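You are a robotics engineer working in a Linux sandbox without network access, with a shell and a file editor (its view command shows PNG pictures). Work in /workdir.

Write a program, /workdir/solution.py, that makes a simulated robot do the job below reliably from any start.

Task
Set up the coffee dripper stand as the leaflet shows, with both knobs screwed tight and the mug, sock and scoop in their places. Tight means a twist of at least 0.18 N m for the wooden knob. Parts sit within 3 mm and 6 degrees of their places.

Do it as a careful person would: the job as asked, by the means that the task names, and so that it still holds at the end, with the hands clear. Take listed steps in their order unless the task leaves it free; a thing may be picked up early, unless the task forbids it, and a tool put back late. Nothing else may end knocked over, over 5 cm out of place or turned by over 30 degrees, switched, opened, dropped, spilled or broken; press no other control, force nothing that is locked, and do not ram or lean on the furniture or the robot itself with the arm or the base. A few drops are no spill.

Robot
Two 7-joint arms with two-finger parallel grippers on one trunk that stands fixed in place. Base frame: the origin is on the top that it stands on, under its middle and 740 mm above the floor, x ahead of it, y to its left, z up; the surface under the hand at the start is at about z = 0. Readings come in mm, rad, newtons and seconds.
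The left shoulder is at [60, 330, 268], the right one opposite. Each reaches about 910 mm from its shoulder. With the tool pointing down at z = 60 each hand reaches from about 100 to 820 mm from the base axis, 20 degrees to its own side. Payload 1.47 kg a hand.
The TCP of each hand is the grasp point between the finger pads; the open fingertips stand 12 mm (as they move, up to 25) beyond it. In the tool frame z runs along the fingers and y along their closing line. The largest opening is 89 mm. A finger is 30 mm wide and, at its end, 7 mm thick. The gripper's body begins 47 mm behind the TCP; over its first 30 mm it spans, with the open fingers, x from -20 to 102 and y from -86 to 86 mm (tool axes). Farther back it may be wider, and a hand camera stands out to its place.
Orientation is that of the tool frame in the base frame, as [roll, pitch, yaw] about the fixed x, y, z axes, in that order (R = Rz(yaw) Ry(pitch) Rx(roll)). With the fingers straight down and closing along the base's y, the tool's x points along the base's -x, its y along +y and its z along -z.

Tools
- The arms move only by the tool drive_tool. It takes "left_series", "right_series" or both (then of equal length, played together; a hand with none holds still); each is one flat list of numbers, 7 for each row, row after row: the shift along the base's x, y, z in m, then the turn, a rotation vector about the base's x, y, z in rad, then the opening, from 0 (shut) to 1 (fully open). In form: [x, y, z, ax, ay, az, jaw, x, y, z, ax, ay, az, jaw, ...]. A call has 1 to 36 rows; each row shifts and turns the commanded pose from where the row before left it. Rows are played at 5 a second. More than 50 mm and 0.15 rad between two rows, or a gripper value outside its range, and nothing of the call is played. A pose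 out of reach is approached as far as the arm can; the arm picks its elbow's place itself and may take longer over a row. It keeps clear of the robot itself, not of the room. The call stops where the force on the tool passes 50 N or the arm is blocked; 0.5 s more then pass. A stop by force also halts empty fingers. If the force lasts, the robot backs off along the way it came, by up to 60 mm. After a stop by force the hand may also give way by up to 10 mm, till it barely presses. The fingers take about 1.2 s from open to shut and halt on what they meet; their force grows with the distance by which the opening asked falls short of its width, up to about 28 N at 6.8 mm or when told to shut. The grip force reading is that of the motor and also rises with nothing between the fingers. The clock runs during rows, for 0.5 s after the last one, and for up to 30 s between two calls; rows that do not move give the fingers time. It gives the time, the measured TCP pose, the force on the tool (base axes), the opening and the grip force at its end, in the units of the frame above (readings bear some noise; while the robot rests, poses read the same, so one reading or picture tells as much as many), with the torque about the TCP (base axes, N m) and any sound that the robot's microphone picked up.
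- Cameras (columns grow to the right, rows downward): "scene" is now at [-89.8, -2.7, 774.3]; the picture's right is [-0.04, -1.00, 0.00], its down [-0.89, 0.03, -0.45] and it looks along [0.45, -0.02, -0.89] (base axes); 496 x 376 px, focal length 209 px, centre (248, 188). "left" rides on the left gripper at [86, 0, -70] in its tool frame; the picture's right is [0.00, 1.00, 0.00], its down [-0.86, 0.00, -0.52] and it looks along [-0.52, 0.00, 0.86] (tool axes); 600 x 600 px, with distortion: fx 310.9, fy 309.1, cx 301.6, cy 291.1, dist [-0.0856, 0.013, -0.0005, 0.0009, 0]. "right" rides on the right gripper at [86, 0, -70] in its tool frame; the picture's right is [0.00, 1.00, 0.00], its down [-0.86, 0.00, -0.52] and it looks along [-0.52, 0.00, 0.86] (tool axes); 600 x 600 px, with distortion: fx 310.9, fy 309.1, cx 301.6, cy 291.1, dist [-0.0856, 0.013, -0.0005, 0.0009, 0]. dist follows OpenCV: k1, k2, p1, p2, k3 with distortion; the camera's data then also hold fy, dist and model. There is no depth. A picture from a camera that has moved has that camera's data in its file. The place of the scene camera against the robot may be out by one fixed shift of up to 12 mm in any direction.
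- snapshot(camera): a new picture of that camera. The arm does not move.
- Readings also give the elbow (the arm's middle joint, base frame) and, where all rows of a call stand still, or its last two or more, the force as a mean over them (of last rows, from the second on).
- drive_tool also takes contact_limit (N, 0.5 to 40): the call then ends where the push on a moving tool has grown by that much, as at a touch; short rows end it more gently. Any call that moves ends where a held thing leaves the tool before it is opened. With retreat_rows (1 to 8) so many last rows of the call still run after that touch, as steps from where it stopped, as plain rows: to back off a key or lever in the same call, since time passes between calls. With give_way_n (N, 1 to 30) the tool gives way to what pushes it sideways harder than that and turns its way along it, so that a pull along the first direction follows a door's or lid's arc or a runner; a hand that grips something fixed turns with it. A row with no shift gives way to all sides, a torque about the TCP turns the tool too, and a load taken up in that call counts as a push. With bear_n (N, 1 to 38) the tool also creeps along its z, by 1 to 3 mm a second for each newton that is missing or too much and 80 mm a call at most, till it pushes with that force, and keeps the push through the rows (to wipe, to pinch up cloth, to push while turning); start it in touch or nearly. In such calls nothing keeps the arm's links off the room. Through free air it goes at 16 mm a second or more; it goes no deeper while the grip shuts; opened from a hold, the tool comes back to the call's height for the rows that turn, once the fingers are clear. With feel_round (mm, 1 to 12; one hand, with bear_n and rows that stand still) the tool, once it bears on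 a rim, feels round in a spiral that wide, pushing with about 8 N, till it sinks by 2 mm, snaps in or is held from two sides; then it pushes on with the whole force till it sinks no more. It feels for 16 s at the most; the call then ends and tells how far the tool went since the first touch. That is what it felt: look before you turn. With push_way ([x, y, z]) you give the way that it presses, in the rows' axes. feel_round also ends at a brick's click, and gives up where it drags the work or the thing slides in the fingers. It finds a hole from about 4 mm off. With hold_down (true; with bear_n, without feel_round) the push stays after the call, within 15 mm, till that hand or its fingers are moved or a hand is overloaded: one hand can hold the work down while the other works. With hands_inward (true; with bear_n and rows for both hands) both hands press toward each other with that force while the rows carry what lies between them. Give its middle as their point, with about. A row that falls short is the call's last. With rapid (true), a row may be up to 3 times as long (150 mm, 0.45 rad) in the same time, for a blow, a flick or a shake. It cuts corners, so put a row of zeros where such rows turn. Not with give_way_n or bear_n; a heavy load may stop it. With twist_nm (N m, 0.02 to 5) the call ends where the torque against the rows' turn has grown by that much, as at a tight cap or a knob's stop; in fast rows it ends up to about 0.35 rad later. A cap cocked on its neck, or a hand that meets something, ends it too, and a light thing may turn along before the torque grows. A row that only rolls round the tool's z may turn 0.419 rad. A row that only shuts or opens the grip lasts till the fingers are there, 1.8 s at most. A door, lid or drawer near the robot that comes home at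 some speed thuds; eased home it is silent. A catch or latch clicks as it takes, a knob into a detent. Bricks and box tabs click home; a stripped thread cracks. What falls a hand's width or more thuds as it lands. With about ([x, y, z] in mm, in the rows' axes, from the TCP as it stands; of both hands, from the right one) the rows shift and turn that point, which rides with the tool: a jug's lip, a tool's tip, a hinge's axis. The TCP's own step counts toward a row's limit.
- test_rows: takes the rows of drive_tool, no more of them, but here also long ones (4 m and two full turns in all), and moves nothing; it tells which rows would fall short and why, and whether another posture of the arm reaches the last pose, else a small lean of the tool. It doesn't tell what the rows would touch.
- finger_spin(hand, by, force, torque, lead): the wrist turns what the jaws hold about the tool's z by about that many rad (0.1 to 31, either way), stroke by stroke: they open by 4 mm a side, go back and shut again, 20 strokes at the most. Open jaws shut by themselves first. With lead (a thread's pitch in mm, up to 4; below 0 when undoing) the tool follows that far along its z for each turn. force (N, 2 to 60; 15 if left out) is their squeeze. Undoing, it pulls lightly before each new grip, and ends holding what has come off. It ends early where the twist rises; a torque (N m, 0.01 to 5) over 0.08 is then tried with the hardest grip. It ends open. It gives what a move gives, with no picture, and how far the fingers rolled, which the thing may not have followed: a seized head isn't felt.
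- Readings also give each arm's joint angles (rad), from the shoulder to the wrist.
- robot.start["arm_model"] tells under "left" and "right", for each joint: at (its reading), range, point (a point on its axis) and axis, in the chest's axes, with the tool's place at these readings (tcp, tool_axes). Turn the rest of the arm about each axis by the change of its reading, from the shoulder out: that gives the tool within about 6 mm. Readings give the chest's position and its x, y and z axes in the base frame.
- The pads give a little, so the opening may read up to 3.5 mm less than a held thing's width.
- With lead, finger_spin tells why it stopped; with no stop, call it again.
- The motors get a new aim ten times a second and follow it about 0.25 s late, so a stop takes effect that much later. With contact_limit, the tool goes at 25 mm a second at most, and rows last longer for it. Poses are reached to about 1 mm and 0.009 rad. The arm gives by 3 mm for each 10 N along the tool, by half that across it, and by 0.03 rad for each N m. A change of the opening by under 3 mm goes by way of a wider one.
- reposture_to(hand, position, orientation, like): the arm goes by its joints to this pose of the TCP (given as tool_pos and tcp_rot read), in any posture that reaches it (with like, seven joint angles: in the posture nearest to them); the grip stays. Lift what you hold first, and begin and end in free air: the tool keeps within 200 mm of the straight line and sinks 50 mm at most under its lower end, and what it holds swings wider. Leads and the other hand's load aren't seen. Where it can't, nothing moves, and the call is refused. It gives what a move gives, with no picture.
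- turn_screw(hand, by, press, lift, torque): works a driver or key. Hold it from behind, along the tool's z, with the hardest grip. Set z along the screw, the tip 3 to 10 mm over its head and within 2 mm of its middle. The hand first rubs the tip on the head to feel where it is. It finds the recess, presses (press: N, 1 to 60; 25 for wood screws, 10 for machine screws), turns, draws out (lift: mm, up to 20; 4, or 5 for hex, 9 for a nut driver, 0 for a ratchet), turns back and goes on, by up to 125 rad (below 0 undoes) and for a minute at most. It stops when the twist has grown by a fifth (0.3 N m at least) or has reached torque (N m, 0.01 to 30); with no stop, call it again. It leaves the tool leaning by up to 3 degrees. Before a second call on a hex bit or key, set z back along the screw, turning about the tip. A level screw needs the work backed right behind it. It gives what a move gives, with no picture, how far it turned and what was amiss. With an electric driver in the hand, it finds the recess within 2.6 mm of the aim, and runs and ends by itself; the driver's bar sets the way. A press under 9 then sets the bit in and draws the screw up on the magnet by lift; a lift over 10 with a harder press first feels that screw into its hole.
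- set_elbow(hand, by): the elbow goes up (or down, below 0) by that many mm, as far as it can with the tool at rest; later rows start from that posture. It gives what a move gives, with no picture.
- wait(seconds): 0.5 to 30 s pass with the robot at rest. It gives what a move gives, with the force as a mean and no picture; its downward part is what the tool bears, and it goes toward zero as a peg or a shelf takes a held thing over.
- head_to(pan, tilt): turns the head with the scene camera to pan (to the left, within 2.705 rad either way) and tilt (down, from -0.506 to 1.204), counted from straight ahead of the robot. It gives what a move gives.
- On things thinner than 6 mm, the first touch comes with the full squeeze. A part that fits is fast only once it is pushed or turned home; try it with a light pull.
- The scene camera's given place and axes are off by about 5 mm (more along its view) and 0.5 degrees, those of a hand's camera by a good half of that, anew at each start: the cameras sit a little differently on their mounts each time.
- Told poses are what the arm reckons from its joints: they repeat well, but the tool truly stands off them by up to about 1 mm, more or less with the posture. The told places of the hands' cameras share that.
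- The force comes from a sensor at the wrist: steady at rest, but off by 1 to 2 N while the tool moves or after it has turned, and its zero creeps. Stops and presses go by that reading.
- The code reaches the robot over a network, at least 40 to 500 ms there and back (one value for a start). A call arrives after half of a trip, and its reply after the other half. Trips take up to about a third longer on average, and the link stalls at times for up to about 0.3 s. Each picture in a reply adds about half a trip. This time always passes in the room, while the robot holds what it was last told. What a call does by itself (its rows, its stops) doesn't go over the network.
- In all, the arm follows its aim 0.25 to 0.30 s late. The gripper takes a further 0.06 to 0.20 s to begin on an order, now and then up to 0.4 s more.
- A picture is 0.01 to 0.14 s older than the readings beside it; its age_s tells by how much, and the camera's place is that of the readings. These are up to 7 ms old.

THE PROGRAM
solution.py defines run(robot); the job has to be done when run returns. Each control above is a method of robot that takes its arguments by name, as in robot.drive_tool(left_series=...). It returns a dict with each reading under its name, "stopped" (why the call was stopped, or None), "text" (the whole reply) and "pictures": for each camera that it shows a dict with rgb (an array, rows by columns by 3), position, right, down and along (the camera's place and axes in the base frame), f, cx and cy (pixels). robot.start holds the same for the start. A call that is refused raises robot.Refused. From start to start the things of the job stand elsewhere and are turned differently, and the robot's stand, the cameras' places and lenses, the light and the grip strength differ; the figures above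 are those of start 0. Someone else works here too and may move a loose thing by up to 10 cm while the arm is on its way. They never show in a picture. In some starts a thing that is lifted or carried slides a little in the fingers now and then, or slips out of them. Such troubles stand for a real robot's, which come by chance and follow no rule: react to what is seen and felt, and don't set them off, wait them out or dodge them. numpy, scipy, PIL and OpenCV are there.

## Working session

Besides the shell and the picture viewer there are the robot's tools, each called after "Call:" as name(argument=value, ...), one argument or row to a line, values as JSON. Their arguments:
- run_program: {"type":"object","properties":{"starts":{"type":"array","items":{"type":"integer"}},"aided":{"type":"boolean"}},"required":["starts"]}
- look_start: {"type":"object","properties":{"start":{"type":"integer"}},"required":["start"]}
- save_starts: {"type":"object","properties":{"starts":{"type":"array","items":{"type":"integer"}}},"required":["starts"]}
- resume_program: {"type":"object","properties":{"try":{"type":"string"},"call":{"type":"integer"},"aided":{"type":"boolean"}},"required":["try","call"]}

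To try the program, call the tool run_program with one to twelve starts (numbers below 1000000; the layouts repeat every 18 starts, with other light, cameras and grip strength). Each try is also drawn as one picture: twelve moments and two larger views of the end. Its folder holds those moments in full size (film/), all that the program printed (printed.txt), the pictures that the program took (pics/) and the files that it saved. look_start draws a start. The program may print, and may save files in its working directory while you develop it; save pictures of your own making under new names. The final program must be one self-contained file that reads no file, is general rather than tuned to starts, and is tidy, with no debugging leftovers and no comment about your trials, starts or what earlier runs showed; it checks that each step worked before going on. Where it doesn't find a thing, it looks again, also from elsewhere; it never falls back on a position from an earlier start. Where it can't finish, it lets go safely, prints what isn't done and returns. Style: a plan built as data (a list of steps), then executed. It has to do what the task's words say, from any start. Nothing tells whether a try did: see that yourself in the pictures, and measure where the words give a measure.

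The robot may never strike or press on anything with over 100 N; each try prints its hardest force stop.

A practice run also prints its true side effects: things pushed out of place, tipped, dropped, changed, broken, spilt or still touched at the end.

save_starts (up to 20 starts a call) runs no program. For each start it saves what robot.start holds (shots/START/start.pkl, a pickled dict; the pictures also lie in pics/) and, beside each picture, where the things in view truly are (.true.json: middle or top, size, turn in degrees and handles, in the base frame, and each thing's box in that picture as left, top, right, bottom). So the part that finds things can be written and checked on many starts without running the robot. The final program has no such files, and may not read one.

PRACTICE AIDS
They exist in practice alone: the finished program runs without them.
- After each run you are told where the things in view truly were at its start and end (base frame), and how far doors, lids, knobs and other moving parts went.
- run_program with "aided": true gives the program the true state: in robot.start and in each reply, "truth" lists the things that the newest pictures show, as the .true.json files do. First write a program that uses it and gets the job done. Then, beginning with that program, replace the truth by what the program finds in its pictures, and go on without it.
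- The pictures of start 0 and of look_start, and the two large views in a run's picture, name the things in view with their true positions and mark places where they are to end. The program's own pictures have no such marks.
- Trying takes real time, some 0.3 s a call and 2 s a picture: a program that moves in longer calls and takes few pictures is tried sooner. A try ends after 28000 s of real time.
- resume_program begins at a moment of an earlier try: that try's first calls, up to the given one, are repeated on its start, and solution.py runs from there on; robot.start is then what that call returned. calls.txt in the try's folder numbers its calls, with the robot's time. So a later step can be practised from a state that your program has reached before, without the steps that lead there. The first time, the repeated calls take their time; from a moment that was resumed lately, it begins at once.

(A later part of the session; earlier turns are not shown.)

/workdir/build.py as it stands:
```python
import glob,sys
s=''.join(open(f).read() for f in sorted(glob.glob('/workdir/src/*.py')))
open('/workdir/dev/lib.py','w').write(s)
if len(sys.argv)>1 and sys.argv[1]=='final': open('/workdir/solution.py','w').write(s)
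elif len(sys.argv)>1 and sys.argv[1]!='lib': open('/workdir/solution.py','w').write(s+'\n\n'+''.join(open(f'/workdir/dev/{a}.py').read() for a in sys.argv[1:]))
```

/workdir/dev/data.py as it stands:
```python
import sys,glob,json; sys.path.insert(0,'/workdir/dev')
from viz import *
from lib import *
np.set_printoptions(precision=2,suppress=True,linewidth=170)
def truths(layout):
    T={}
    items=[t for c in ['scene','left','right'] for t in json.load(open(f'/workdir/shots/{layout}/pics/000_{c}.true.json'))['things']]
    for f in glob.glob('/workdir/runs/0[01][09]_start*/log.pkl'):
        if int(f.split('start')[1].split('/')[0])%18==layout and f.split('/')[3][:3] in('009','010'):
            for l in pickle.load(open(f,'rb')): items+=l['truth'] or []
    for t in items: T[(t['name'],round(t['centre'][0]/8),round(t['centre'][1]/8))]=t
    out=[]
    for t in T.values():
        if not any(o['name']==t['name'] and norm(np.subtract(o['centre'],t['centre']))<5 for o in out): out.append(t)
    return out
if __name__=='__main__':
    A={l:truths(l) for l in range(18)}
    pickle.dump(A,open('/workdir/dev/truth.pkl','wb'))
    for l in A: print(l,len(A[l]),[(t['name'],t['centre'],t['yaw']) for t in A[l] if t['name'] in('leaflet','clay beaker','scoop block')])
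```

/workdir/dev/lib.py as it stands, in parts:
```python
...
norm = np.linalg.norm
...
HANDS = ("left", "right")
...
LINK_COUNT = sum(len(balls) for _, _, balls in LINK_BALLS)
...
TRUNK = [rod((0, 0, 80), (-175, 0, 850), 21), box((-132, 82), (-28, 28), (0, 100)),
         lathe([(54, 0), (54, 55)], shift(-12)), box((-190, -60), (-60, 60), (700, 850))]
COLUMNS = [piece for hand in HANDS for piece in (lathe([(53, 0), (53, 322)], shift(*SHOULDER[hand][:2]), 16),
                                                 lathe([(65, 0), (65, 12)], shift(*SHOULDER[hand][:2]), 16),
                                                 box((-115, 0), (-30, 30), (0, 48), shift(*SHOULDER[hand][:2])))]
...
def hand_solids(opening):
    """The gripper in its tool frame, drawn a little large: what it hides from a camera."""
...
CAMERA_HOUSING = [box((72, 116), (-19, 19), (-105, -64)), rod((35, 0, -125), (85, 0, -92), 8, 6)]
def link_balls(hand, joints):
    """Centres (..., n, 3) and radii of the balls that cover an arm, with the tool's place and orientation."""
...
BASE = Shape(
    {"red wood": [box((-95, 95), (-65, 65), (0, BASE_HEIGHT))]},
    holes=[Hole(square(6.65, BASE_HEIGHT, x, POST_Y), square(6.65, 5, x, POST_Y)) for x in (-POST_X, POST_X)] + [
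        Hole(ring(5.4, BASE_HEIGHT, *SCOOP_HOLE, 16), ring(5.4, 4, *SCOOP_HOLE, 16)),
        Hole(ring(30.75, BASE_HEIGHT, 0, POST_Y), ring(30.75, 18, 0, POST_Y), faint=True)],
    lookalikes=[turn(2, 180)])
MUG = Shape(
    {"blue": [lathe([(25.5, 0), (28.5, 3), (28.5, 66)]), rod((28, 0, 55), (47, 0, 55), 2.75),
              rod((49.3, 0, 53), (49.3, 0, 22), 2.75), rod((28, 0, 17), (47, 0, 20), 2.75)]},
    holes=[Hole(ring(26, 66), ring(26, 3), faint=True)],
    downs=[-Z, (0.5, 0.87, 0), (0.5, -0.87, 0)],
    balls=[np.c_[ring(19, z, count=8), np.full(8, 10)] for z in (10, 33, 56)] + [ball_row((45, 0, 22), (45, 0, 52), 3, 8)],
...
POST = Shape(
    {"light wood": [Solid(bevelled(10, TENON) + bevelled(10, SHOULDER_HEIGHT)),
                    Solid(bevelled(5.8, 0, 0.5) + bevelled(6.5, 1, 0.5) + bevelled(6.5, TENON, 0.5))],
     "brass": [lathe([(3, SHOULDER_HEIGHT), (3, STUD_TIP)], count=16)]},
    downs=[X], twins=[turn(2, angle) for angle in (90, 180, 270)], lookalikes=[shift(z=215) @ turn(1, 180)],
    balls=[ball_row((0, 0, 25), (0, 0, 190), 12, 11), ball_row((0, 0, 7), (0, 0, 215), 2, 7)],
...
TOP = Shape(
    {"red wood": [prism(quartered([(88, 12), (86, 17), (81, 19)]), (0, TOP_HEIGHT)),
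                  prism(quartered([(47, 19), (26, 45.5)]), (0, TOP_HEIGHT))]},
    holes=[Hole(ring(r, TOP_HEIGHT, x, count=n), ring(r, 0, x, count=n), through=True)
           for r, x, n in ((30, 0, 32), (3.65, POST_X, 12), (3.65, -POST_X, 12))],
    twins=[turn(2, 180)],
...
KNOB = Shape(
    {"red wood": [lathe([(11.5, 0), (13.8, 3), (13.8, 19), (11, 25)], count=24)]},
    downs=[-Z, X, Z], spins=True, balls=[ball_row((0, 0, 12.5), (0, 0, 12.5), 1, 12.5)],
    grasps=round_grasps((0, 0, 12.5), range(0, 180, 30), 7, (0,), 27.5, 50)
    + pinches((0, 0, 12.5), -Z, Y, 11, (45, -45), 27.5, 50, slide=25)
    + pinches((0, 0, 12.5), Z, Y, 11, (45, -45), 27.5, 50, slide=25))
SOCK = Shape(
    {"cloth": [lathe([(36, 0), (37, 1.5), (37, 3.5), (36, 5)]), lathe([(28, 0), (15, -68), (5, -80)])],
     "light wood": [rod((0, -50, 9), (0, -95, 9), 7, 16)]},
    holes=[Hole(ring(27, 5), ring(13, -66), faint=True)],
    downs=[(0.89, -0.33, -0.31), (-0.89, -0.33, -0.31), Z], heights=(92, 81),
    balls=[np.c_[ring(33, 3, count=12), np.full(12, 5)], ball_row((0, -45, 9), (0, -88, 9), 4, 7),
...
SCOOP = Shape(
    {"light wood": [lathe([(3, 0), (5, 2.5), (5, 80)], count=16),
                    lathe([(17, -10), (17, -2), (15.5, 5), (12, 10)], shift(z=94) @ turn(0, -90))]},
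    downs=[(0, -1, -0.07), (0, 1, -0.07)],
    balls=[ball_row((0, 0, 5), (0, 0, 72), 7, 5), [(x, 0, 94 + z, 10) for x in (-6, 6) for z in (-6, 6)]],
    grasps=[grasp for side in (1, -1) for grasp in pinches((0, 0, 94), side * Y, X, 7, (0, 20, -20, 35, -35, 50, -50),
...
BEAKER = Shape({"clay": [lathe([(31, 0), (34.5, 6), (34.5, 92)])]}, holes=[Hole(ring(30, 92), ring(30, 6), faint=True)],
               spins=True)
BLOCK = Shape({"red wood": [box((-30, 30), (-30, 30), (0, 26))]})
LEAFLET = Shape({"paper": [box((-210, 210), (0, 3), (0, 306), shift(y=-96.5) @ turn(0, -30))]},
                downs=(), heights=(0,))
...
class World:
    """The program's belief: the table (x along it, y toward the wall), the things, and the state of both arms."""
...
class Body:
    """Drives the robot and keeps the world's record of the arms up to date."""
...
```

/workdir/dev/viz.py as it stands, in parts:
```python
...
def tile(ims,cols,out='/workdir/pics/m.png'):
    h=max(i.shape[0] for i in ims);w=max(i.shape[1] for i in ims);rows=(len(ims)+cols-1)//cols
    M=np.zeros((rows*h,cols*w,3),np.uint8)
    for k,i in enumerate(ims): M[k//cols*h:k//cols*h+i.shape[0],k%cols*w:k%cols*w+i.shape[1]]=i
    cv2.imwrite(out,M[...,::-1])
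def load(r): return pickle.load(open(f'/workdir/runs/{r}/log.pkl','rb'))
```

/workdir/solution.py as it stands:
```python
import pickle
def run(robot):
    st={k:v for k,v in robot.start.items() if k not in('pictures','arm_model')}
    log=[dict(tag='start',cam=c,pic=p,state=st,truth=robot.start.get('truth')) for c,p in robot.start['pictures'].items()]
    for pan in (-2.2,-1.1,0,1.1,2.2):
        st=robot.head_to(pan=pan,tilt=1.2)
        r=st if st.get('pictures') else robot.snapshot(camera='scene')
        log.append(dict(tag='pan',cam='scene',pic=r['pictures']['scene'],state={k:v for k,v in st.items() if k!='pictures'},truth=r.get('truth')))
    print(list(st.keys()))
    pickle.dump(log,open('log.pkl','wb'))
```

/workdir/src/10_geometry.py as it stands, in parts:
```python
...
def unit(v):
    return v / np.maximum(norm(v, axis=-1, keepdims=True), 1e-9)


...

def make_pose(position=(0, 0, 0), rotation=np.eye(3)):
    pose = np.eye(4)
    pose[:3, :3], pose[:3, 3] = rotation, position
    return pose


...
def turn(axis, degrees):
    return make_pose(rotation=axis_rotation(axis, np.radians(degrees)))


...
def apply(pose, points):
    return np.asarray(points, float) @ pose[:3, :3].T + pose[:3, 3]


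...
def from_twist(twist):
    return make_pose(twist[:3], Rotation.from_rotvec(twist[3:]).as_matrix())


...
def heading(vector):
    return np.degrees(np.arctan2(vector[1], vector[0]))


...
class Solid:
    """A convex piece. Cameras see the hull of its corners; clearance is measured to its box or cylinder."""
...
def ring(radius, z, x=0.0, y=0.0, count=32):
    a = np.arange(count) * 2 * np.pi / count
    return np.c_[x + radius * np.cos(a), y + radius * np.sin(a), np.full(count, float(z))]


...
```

View /workdir/pics/m.png

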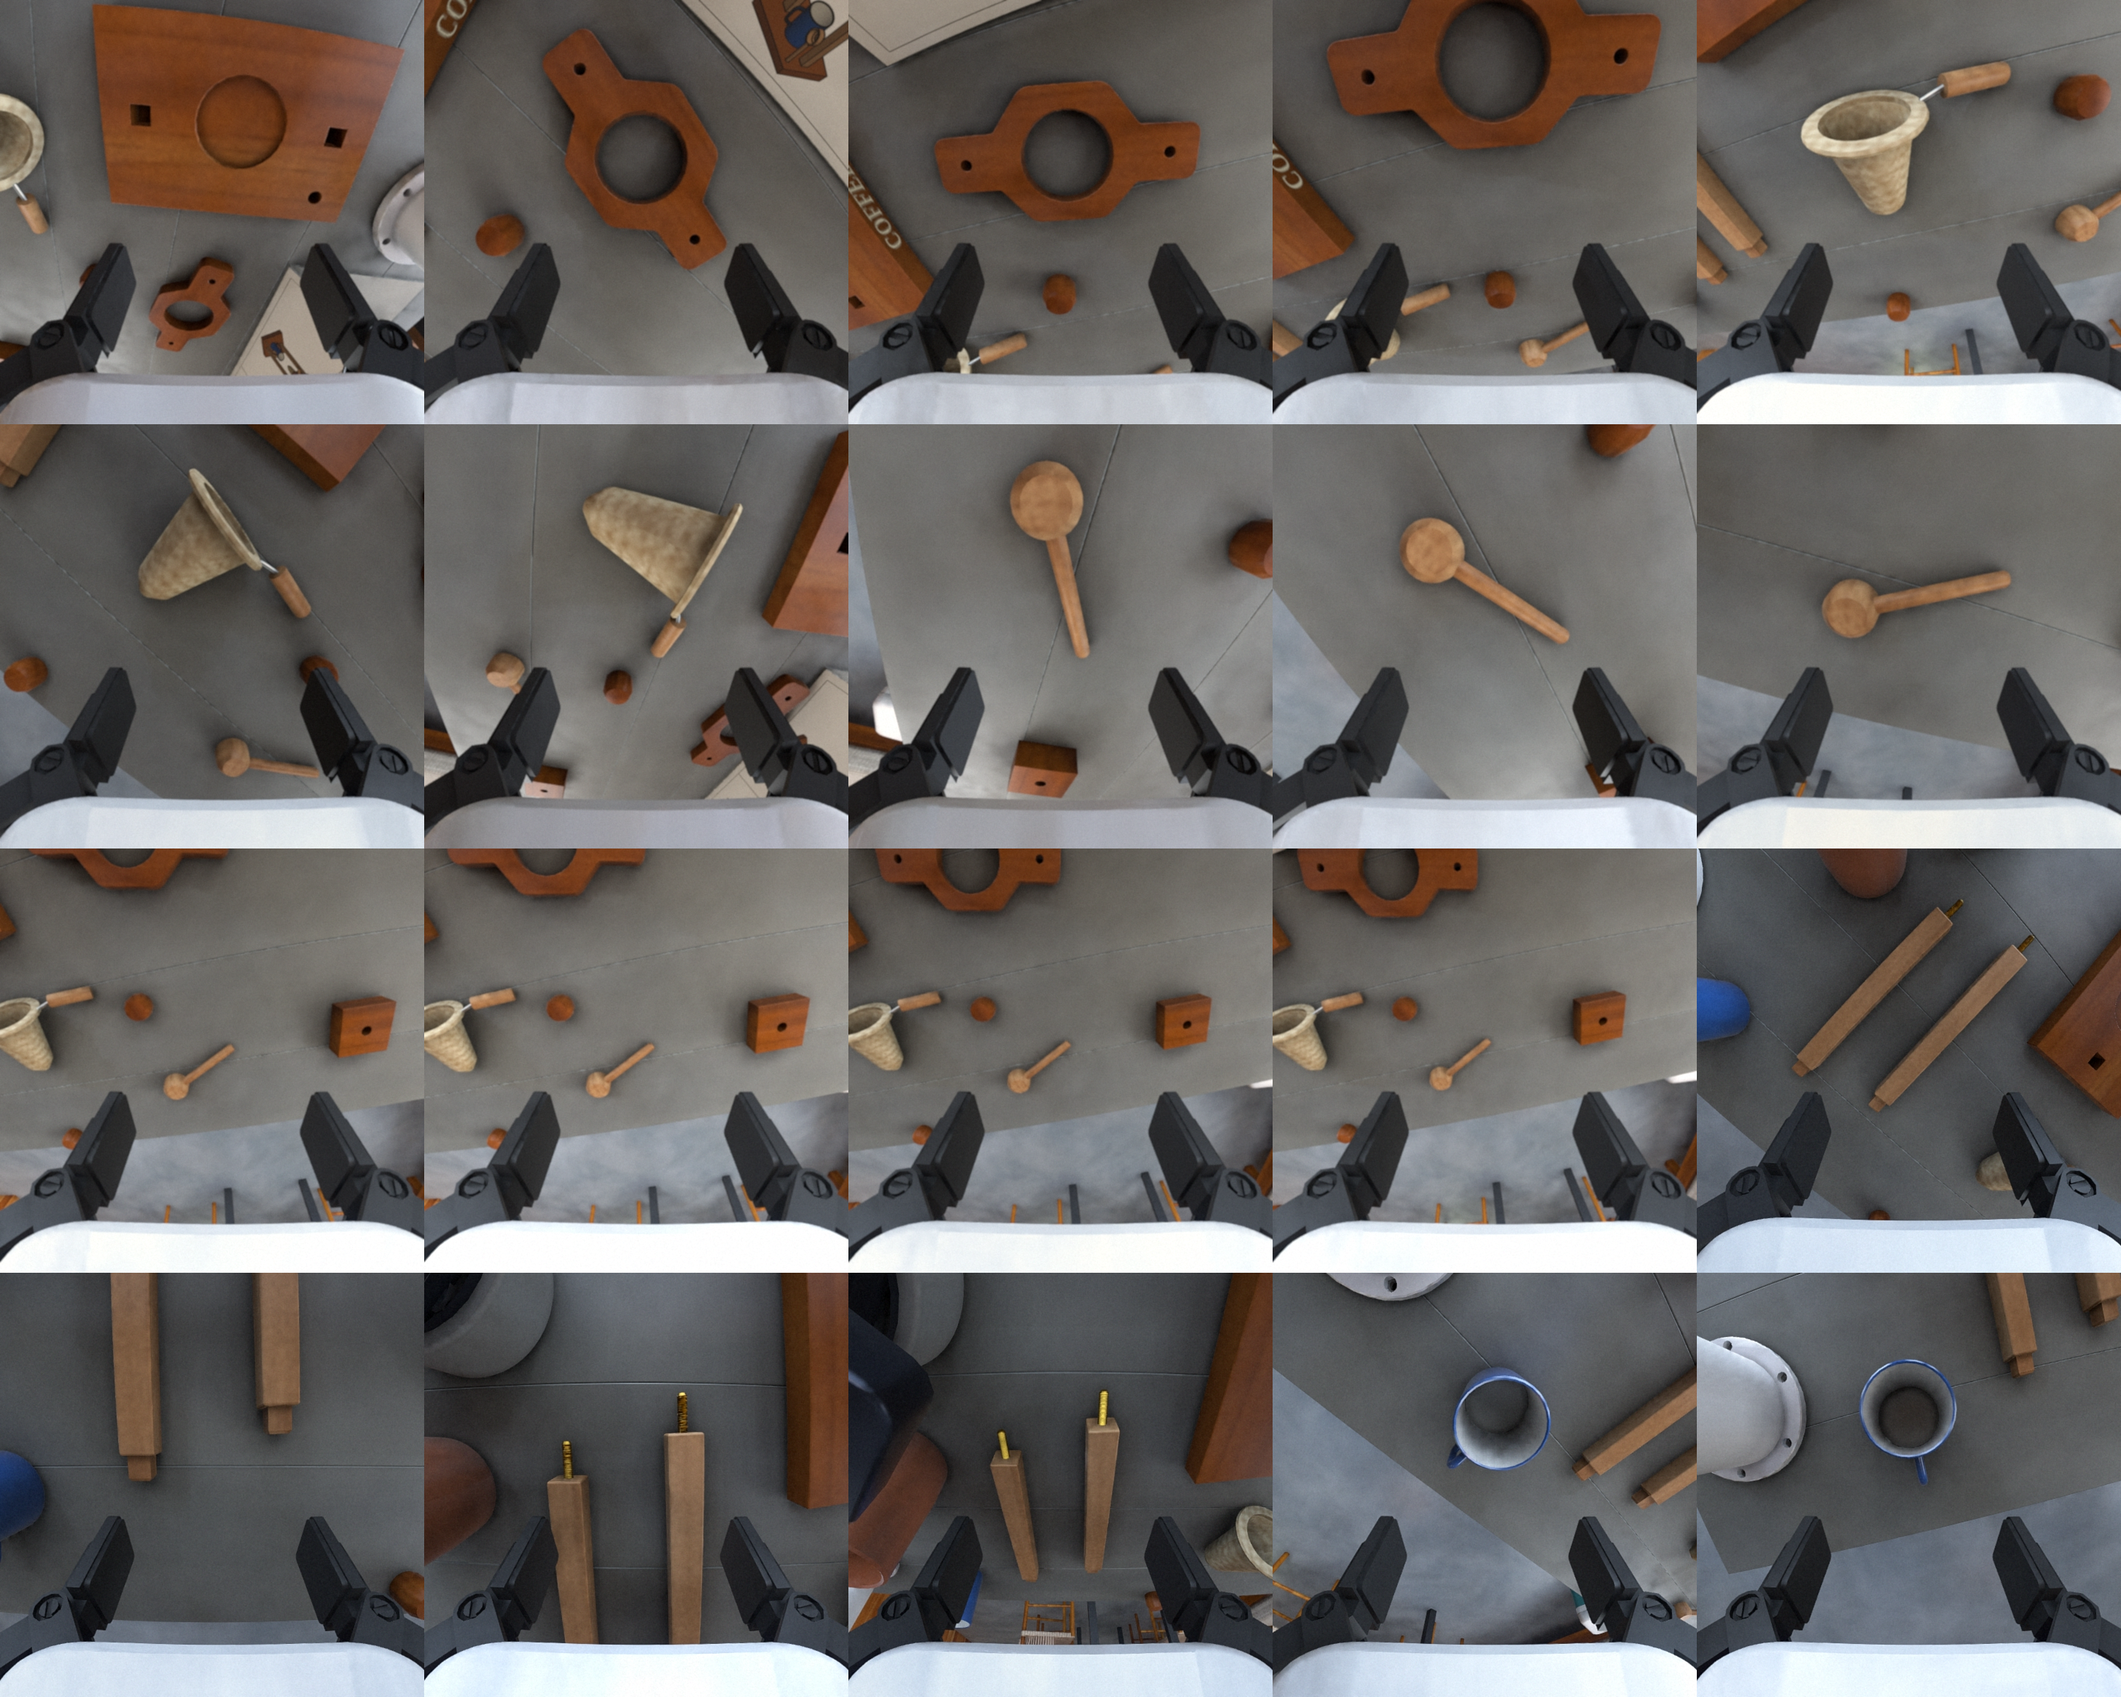

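```bash
cd /workdir; cat > src/60_views.py <<'E'


# ------------------------------------------------------------------------------------------------------- pictures

class Mount:
    """How a camera truly sits against its told place: a twist in its own axes, with the information held on it."""

    def __init__(self, spread):
        self.twist, self.information = np.zeros(6), np.diag(1 / np.repeat(spread, 3) ** 2)


class View:
    """One picture, with its camera's geometry and the parts of the robot that may stand in it."""

    def __init__(self, camera, picture, world, mount):
        self.camera, self.mount, self.own = camera, mount, np.zeros(6)
        self.rgb = np.asarray(picture["rgb"], np.float32)
        self.size = np.array(self.rgb.shape[1::-1])
        axes = Rotation.from_matrix(np.c_[picture["right"], picture["down"], picture["along"]]).as_matrix()
        self.told = make_pose(picture["position"], axes)
        self.focal = np.array([picture["f"], picture.get("fy", picture["f"])])
        self.middle = np.array([picture["cx"], picture["cy"]]) - 0.5
        self.lens = np.array(picture.get("dist", np.zeros(5)), float)
        self.tools = dict(world.tool)
        self.robot = robot_bodies(world, camera)
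        self.update()
        self.hidden = self.robot_mask()
        self.tones, self.maps = None, {}

    def update(self):
        self.pose = self.told @ from_twist(self.mount.twist + self.own)
        self.eye = self.pose[:3, 3]

    def project(self, points):
        """Pixels of points; those behind the camera or far off its axis land far outside the picture."""
        local = (points - self.eye) @ self.pose[:3, :3]
        depth = np.maximum(local[..., 2], 1e-3)
        x, y = local[..., 0] / depth, local[..., 1] / depth
        k1, k2, p1, p2, k3 = self.lens
        r2 = np.minimum(x * x + y * y, 3.0)
        scale = 1 + r2 * (k1 + r2 * (k2 + r2 * k3))
        bent = np.stack([x * scale + 2 * p1 * x * y + p2 * (r2 + 2 * np.minimum(x * x, 3)),
                         y * scale + 2 * p2 * x * y + p1 * (r2 + 2 * np.minimum(y * y, 3))], -1)
        return np.clip(bent * self.focal + self.middle, -2e4, 2e4)

    def rays(self, pixels):
        """Directions through pixels, scaled to a depth of 1."""
        flat = cv2.undistortPoints(((pixels - self.middle) / self.focal)[:, None], np.eye(3), self.lens)[:, 0]
        return np.c_[flat, np.ones(len(flat))] @ self.pose[:3, :3].T

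    def depth(self, points):
        return (points - self.eye) @ self.pose[:3, 2]

    def on_plane(self, pixels, height):
        rays = self.rays(pixels)
        return self.eye + rays * ((height - self.eye[2]) / np.minimum(rays[:, 2], -1e-3))[:, None]

    def frames(self, pixels, border=0):
        return ((pixels >= border) & (pixels <= self.size - 1 - border)).all(-1)

    def sample(self, image, pixels):
        """Values of an image at an array (rows, columns, 2) of pixels; zero outside."""
        return cv2.remap(image, pixels.astype(np.float32), None, cv2.INTER_LINEAR)

    def fill(self, mask, corners, value=1):
        """Paints a convex piece, cut off just in front of the camera."""
        depth = self.depth(corners)
        front, back = corners[depth > 12], corners[depth <= 12]
        if len(front) < 1:
            return
        share = ((depth[depth > 12] - 12)[:, None] / (depth[depth > 12][:, None] - depth[depth <= 12]))[..., None]
        corners = np.r_[front, (front[:, None] + share * (back - front[:, None])).reshape(-1, 3)]
        corners = corners[cv2.convexHull(self.project(corners).astype(np.float32), returnPoints=False)[:, 0]]
        outline = np.linspace(corners, np.roll(corners, -1, 0), 6, endpoint=False, axis=1).reshape(-1, 3)
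        cv2.fillPoly(mask, [self.project(outline).round().astype(np.int32)], value)

    def robot_mask(self):
        mask = np.zeros(self.size[::-1], np.uint8)
        for pose, solid in self.robot:
            self.fill(mask, apply(pose, solid.corners))
        return cv2.dilate(mask, np.ones((5, 5), np.uint8)) > 0

    def floor_pixels(self, stride):
        """A grid of pixels that the robot leaves free, and where their rays meet the table's plane."""
        rows, columns = np.nonzero(~self.hidden[::stride, ::stride])
        pixels = np.c_[columns, rows] * float(stride)
        return rows * stride, columns * stride, self.on_plane(pixels, 0.0)


BALL = Solid(np.concatenate([ring(np.cos(a), np.sin(a), count=10) for a in (-1.3, -0.7, 0, 0.7, 1.3)]) * 1.08)


def robot_bodies(world, camera):
    """The robot as (pose, convex solid) pairs, less the housing of the camera that looks."""
    bodies = [(np.eye(4), solid) for solid in COLUMNS + (TRUNK[:3] if camera == "scene" else TRUNK)]
    for hand in HANDS:
        solids = hand_solids(world.opening[hand]) + ([] if hand == camera else CAMERA_HOUSING)
        bodies += [(world.tool[hand], solid) for solid in solids]
        centres, radii, _, _ = link_balls(hand, world.joints[hand])
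        pieces = [np.r_[BALL.corners * radii[i] + centres[i], BALL.corners * radii[i + 1] + centres[i + 1]]
                  for i in range(LINK_COUNT - 1)]
        bodies += [(np.eye(4), Solid(corners)) for corners in pieces]
    return bodies
E
python3 build.py; cat >> dev/data.py <<'E'
TRUTH=pickle.load(open('/workdir/dev/truth.pkl','rb'))
class FakeRobot:
    def __init__(s,st): s.start=st
def world_at(state,w=None):
    w=w or World(); Body(FakeRobot(state),w); return w
def mounts(): return {'scene':Mount((6.,.009)),'left':Mount((2.,.004)),'right':Mount((2.,.004))}
def views_of(run,sel=None,M=None):
    M=M or mounts(); out=[]
    for i,l in enumerate(load(run)):
        if sel and not sel(i,l): continue
        out.append(View(l['cam'],l['pic'],world_at(l['state']),M[l['cam']]))
    return out
PANS=sorted([f.split('/')[3] for f in glob.glob('/workdir/runs/009_*/log.pkl')+glob.glob('/workdir/runs/010_*/log.pkl')])
def layout(r): return int(r.split('start')[1])%18
E
cat > dev/t.py <<'E'
from data import *
import time
ims=[]
for r in ['009_start36','009_start41','010_start48','010_start50','010_start69','010_start53']:
    t=time.time(); V=views_of(r,lambda i,l:l['cam']=='scene'); print(time.time()-t)
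    xs=np.arange(1000,-800,-3.); ys=np.arange(1000,-800,-3.)
    P=np.stack(np.broadcast_arrays(xs[:,None],ys[None,:],0.),-1)
    acc=0;w=0
    for v in V:
        uv=v.project(P); ok=v.sample((~v.hidden).astype(np.float32),uv)>.99
        im=v.sample(v.rgb,uv); ref=np.median(im[ok&(norm(P-(250,50,0),axis=-1)<300)],0) if (ok&(norm(P-(250,50,0),axis=-1)<300)).any() else np.ones(3)*90
        acc=acc+im/ref*100*ok[...,None]; w=w+ok
    ims.append(np.uint8(np.clip(acc/np.maximum(w,1)[...,None],0,255)))
tile(ims,3)
E
python3 dev/t.py
```

```text
0.47289156913757324
0.5441670417785645
0.384798526763916
0.3571045398712158
0.29714012145996094
0.3088254928588867
```

View /workdir/pics/m.png

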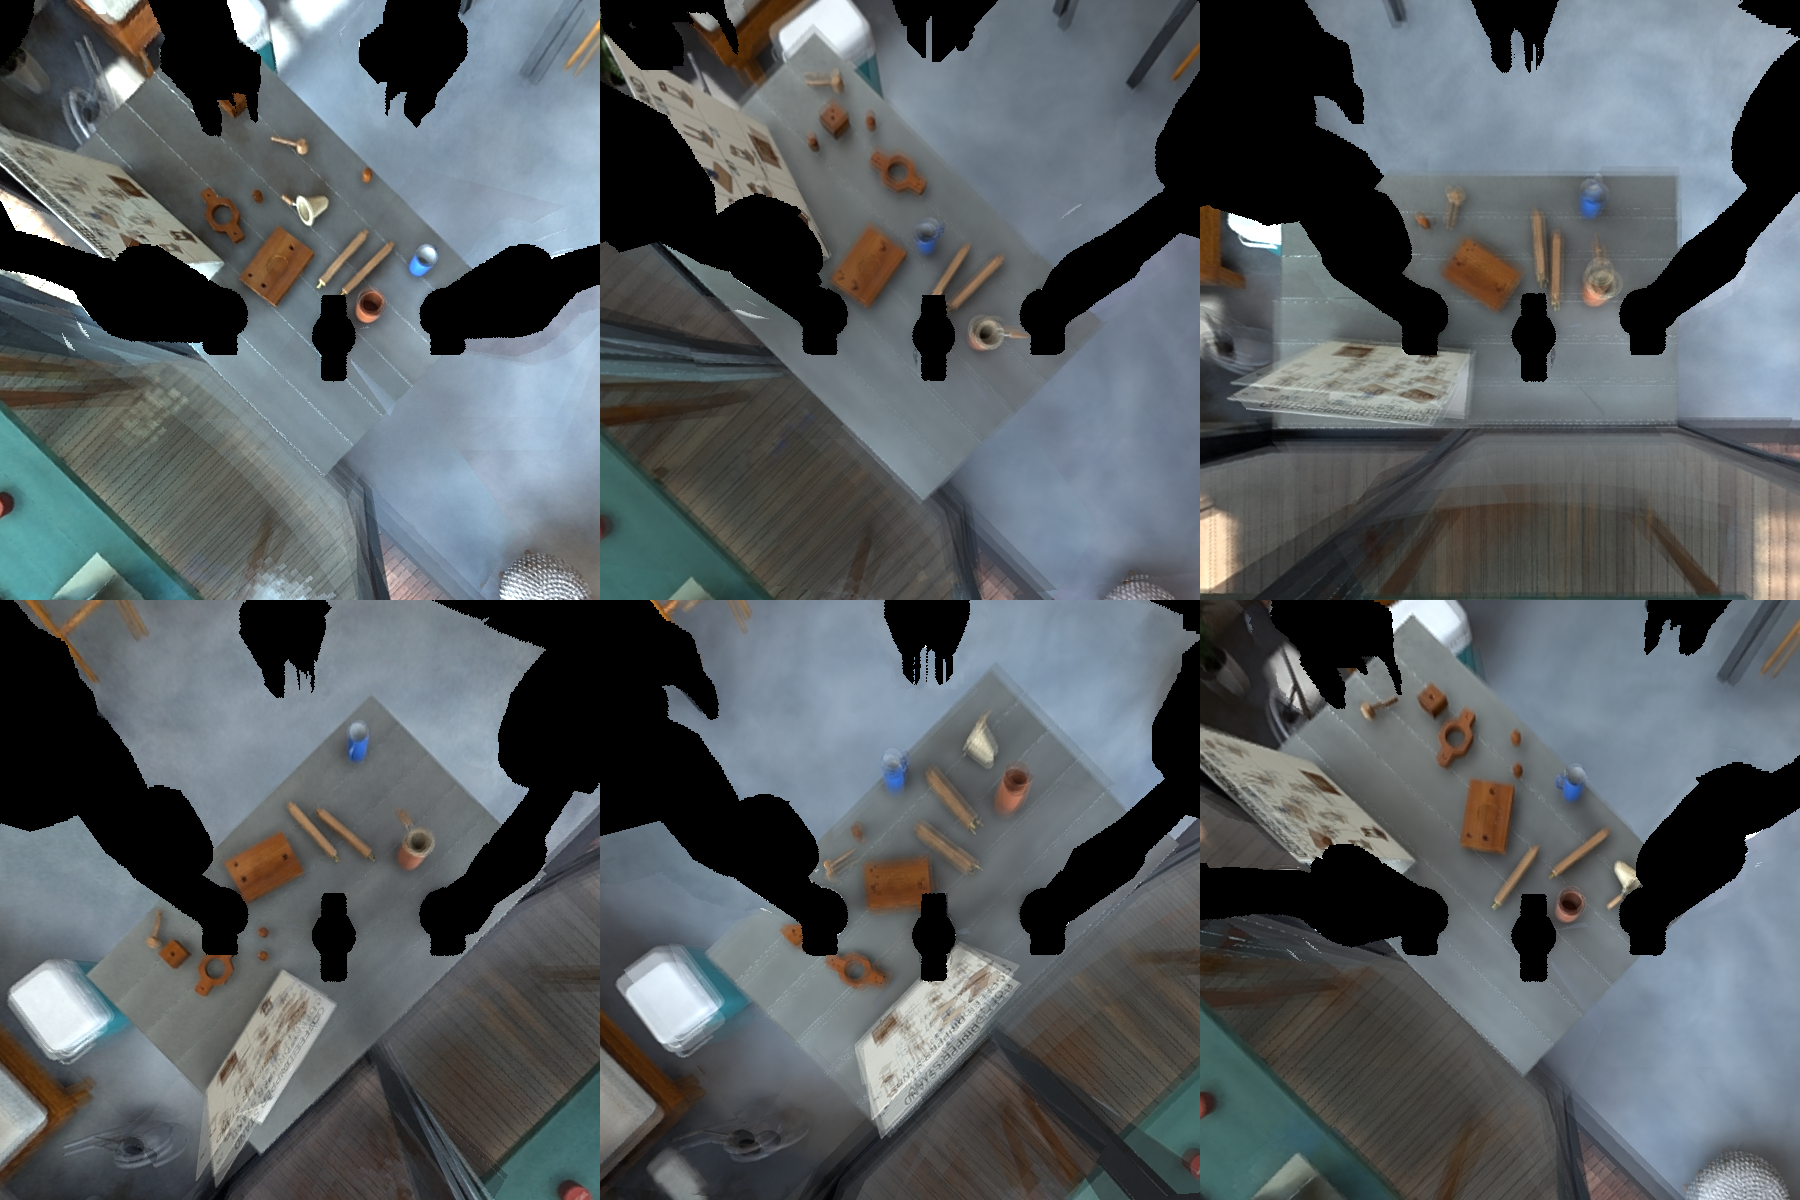

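```bash
cd /workdir; cat >> dev/data.py <<'E'
NAMES={'dripper base':BASE,'dripper post':POST,'dripper top':TOP,'enamel mug':MUG,'cotton coffee sock':SOCK,'coffee scoop':SCOOP,'wooden knob':KNOB,'scoop block':BLOCK,'leaflet':LEAFLET,'clay beaker':BEAKER}
def true_poses(t):
    """candidate poses for a truth entry"""
    s=NAMES[t['name']]; c=np.array(t['centre']); yaw=t['yaw']; tilt=t['tilt']
    if s is POST and tilt>45: Rs=[turn(2,yaw)@turn(0,-90)]
    elif s is SCOOP and tilt>45: Rs=[turn(2,yaw)@turn(0,tilt)]
    elif s is SOCK and tilt>45:
        Rs=[turn(2,yaw-heading(r[:3,0]))@r for r in s.rests[:2]]
    else: Rs=[turn(2,yaw)]
    cen=s.centre if s is not LEAFLET else np.array([0,0,133.])
    return [make_pose(c-R[:3,:3]@cen,R[:3,:3]) for R in Rs]
E
cat > dev/t.py <<'E'
from data import *
from collections import defaultdict
S=defaultdict(list)
runs=PANS+['005_start18','006_start18']
for r in runs:
    for v in views_of(r):
        rows,cols,P=v.floor_pixels(4)
        L=np.log(cv2.GaussianBlur(v.rgb,(0,0),.7)+6); T=np.dstack([L[...,0]-L[...,2],L[...,0]-L[...,1],L[...,1]])
        m=norm(P-(230,60,0),axis=1)<300
        if m.sum()<300: continue
        t=T[rows[m],cols[m]]; ref=np.median(t,0)
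        for _ in range(3): ref=np.median(t[np.abs(t[:,0]-ref[0])<.12],0)
        T=T-ref; S['table',v.camera=='scene'].append(t[np.abs(t[:,0]-ref[0])<.3]-ref)
        for tr in TRUTH[layout(r)]:
            s=NAMES[tr['name']]; ps=true_poses(tr)
            if len(ps)>1: continue
            p=apply(ps[0],s.dots); n=s.normals@ps[0][:3,:3].T
            uv=v.project(p); ok=v.frames(uv)&((n*unit(v.eye-p)).sum(1)>.4)
            mask=np.zeros(v.size[::-1],np.uint8)
            for so in s.solids: v.fill(mask,apply(ps[0],so.corners))
            mask=cv2.erode(mask,np.ones((5,5),np.uint8))>0
            i=np.int32(uv[ok].round()); k=mask[i[:,1],i[:,0]]&~v.hidden[i[:,1],i[:,0]]
            for col in set(s.colours):
                kk=k&(s.dot_colours[ok]==col)
                S[tr['name']+' '+col,v.camera=='scene'].append(T[i[kk,1],i[kk,0]])
for k in sorted(S):
    a=np.concatenate(S[k])
    if len(a): print(k,len(a),*[np.percentile(a[:,j],[3,15,50,85,97]) for j in range(3)], 'ratio',np.percentile(a[:,1]/np.maximum(abs(a[:,0]),.05),[10,50,90]))
E
python3 dev/t.py
```

```text
('clay beaker clay', False) 832 [0.11 0.37 0.62 0.8  0.91] [0.08 0.28 0.42 0.5  0.54] [-0.82 -0.64 -0.38 -0.15  0.15] ratio [0.61 0.68 0.81]
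('clay beaker clay', True) 2375 [0.22 0.47 0.69 0.77 0.92] [0.11 0.31 0.45 0.49 0.63] [-1.32 -0.33 -0.08  0.2   0.46] ratio [0.59 0.65 0.71]
('coffee scoop light wood', False) 4812 [0.17 0.41 0.57 0.71 0.83] [0.08 0.2  0.28 0.34 0.39] [-0.69 -0.39  0.06  0.31  0.55] ratio [0.45 0.48 0.53]
('coffee scoop light wood', True) 3909 [0.07 0.27 0.5  0.61 0.72] [0.03 0.14 0.25 0.3  0.35] [-0.61 -0.36  0.    0.23  0.39] ratio [0.46 0.49 0.54]
('cotton coffee sock cloth', True) 1419 [0.05 0.19 0.27 0.44 0.72] [0.02 0.07 0.1  0.21 0.45] [-1.   -0.26  0.27  0.53  0.68] ratio [0.31 0.39 0.59]
('cotton coffee sock light wood', True) 206 [-0.02  0.02  0.34  0.54  0.64] [-0.02  0.01  0.17  0.26  0.32] [-0.1  -0.01  0.18  0.5   0.81] ratio [-0.03  0.49  0.58]
('dripper base red wood', False) 5458 [0.16 0.68 1.05 1.21 1.35] [0.12 0.39 0.52 0.58 0.61] [-0.8  -0.45 -0.28 -0.08  0.13] ratio [0.44 0.49 0.62]
('dripper base red wood', True) 18816 [0.49 0.96 1.11 1.25 1.39] [0.28 0.47 0.53 0.59 0.63] [-0.7  -0.52 -0.35 -0.2  -0.1 ] ratio [0.44 0.48 0.54]
('dripper post brass', False) 44 [0.17 0.39 0.58 0.92 1.28] [0.05 0.15 0.21 0.32 0.36] [-0.6  -0.43  0.19  0.49  0.73] ratio [0.17 0.47 0.54]
('dripper post brass', True) 2 [0.06 0.12 0.31 0.49 0.55] [0.05 0.07 0.13 0.19 0.21] [-0.16 -0.15 -0.1  -0.06 -0.04] ratio [0.43 0.61 0.78]
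('dripper post light wood', False) 6509 [0.21 0.47 0.56 0.63 0.71] [0.05 0.23 0.27 0.3  0.33] [-0.51 -0.25  0.13  0.26  0.34] ratio [0.44 0.48 0.51]
('dripper post light wood', True) 13880 [0.09 0.35 0.51 0.6  0.65] [0.05 0.18 0.25 0.29 0.31] [-0.61 -0.32  0.13  0.26  0.37] ratio [0.47 0.49 0.54]
('dripper top red wood', False) 4066 [0.37 0.88 1.13 1.31 1.47] [0.24 0.49 0.56 0.61 0.66] [-1.3  -0.6  -0.38 -0.28 -0.18] ratio [0.45 0.5  0.59]
('dripper top red wood', True) 9620 [0.11 0.58 0.96 1.22 1.37] [0.06 0.35 0.51 0.59 0.65] [-1.17 -0.73 -0.41 -0.23 -0.13] ratio [0.47 0.53 0.62]
('enamel mug blue', False) 2026 [-1.28 -1.17 -0.99 -0.57 -0.04] [-0.66 -0.58 -0.47 -0.23 -0.01] [-0.61 -0.45 -0.22  0.04  0.29] ratio [-0.51 -0.47 -0.37]
('enamel mug blue', True) 6649 [-1.29 -1.2  -1.03 -0.57 -0.1 ] [-0.67 -0.61 -0.48 -0.21 -0.04] [-0.44 -0.27 -0.02  0.26  0.53] ratio [-0.51 -0.47 -0.36]
('leaflet paper', False) 2779 [-0.15  0.06  0.11  0.25  0.81] [-0.16  0.02  0.04  0.11  0.44] [-0.72 -0.11  0.4   0.6   0.65] ratio [0.02 0.39 0.51]
('leaflet paper', True) 5418 [0.04 0.1  0.14 0.22 0.61] [0.02 0.04 0.06 0.1  0.32] [-0.59  0.02  0.37  0.46  0.52] ratio [0.35 0.44 0.54]
('scoop block red wood', False) 6190 [0.37 0.65 1.23 1.6  1.82] [0.25 0.39 0.56 0.62 0.67] [-1.38 -1.04 -0.44 -0.19  0.08] ratio [0.37 0.46 0.62]
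('scoop block red wood', True) 5468 [0.1  0.61 1.09 1.61 1.87] [0.05 0.36 0.53 0.64 0.72] [-1.42 -1.11 -0.54 -0.22 -0.1 ] ratio [0.37 0.49 0.6 ]
('table', False) 280290 [-0.12 -0.03  0.    0.05  0.15] [-0.05 -0.02  0.    0.03  0.08] [-0.48 -0.19  0.    0.1   0.28] ratio [-0.4   0.01  0.51]
('table', True) 106437 [-0.09 -0.04  0.    0.05  0.19] [-0.04 -0.02  0.    0.03  0.1 ] [-0.44 -0.19 -0.    0.12  0.29] ratio [-0.41  0.02  0.54]
('wooden knob red wood', False) 10835 [0.11 0.68 1.13 1.32 1.47] [0.09 0.4  0.55 0.62 0.68] [-1.36 -0.93 -0.45 -0.17  0.08] ratio [0.43 0.49 0.63]
('wooden knob red wood', True) 8845 [0.03 0.19 0.85 1.17 1.34] [0.02 0.12 0.46 0.57 0.63] [-1.04 -0.73 -0.4  -0.15  0.03] ratio [0.45 0.53 0.63]
```

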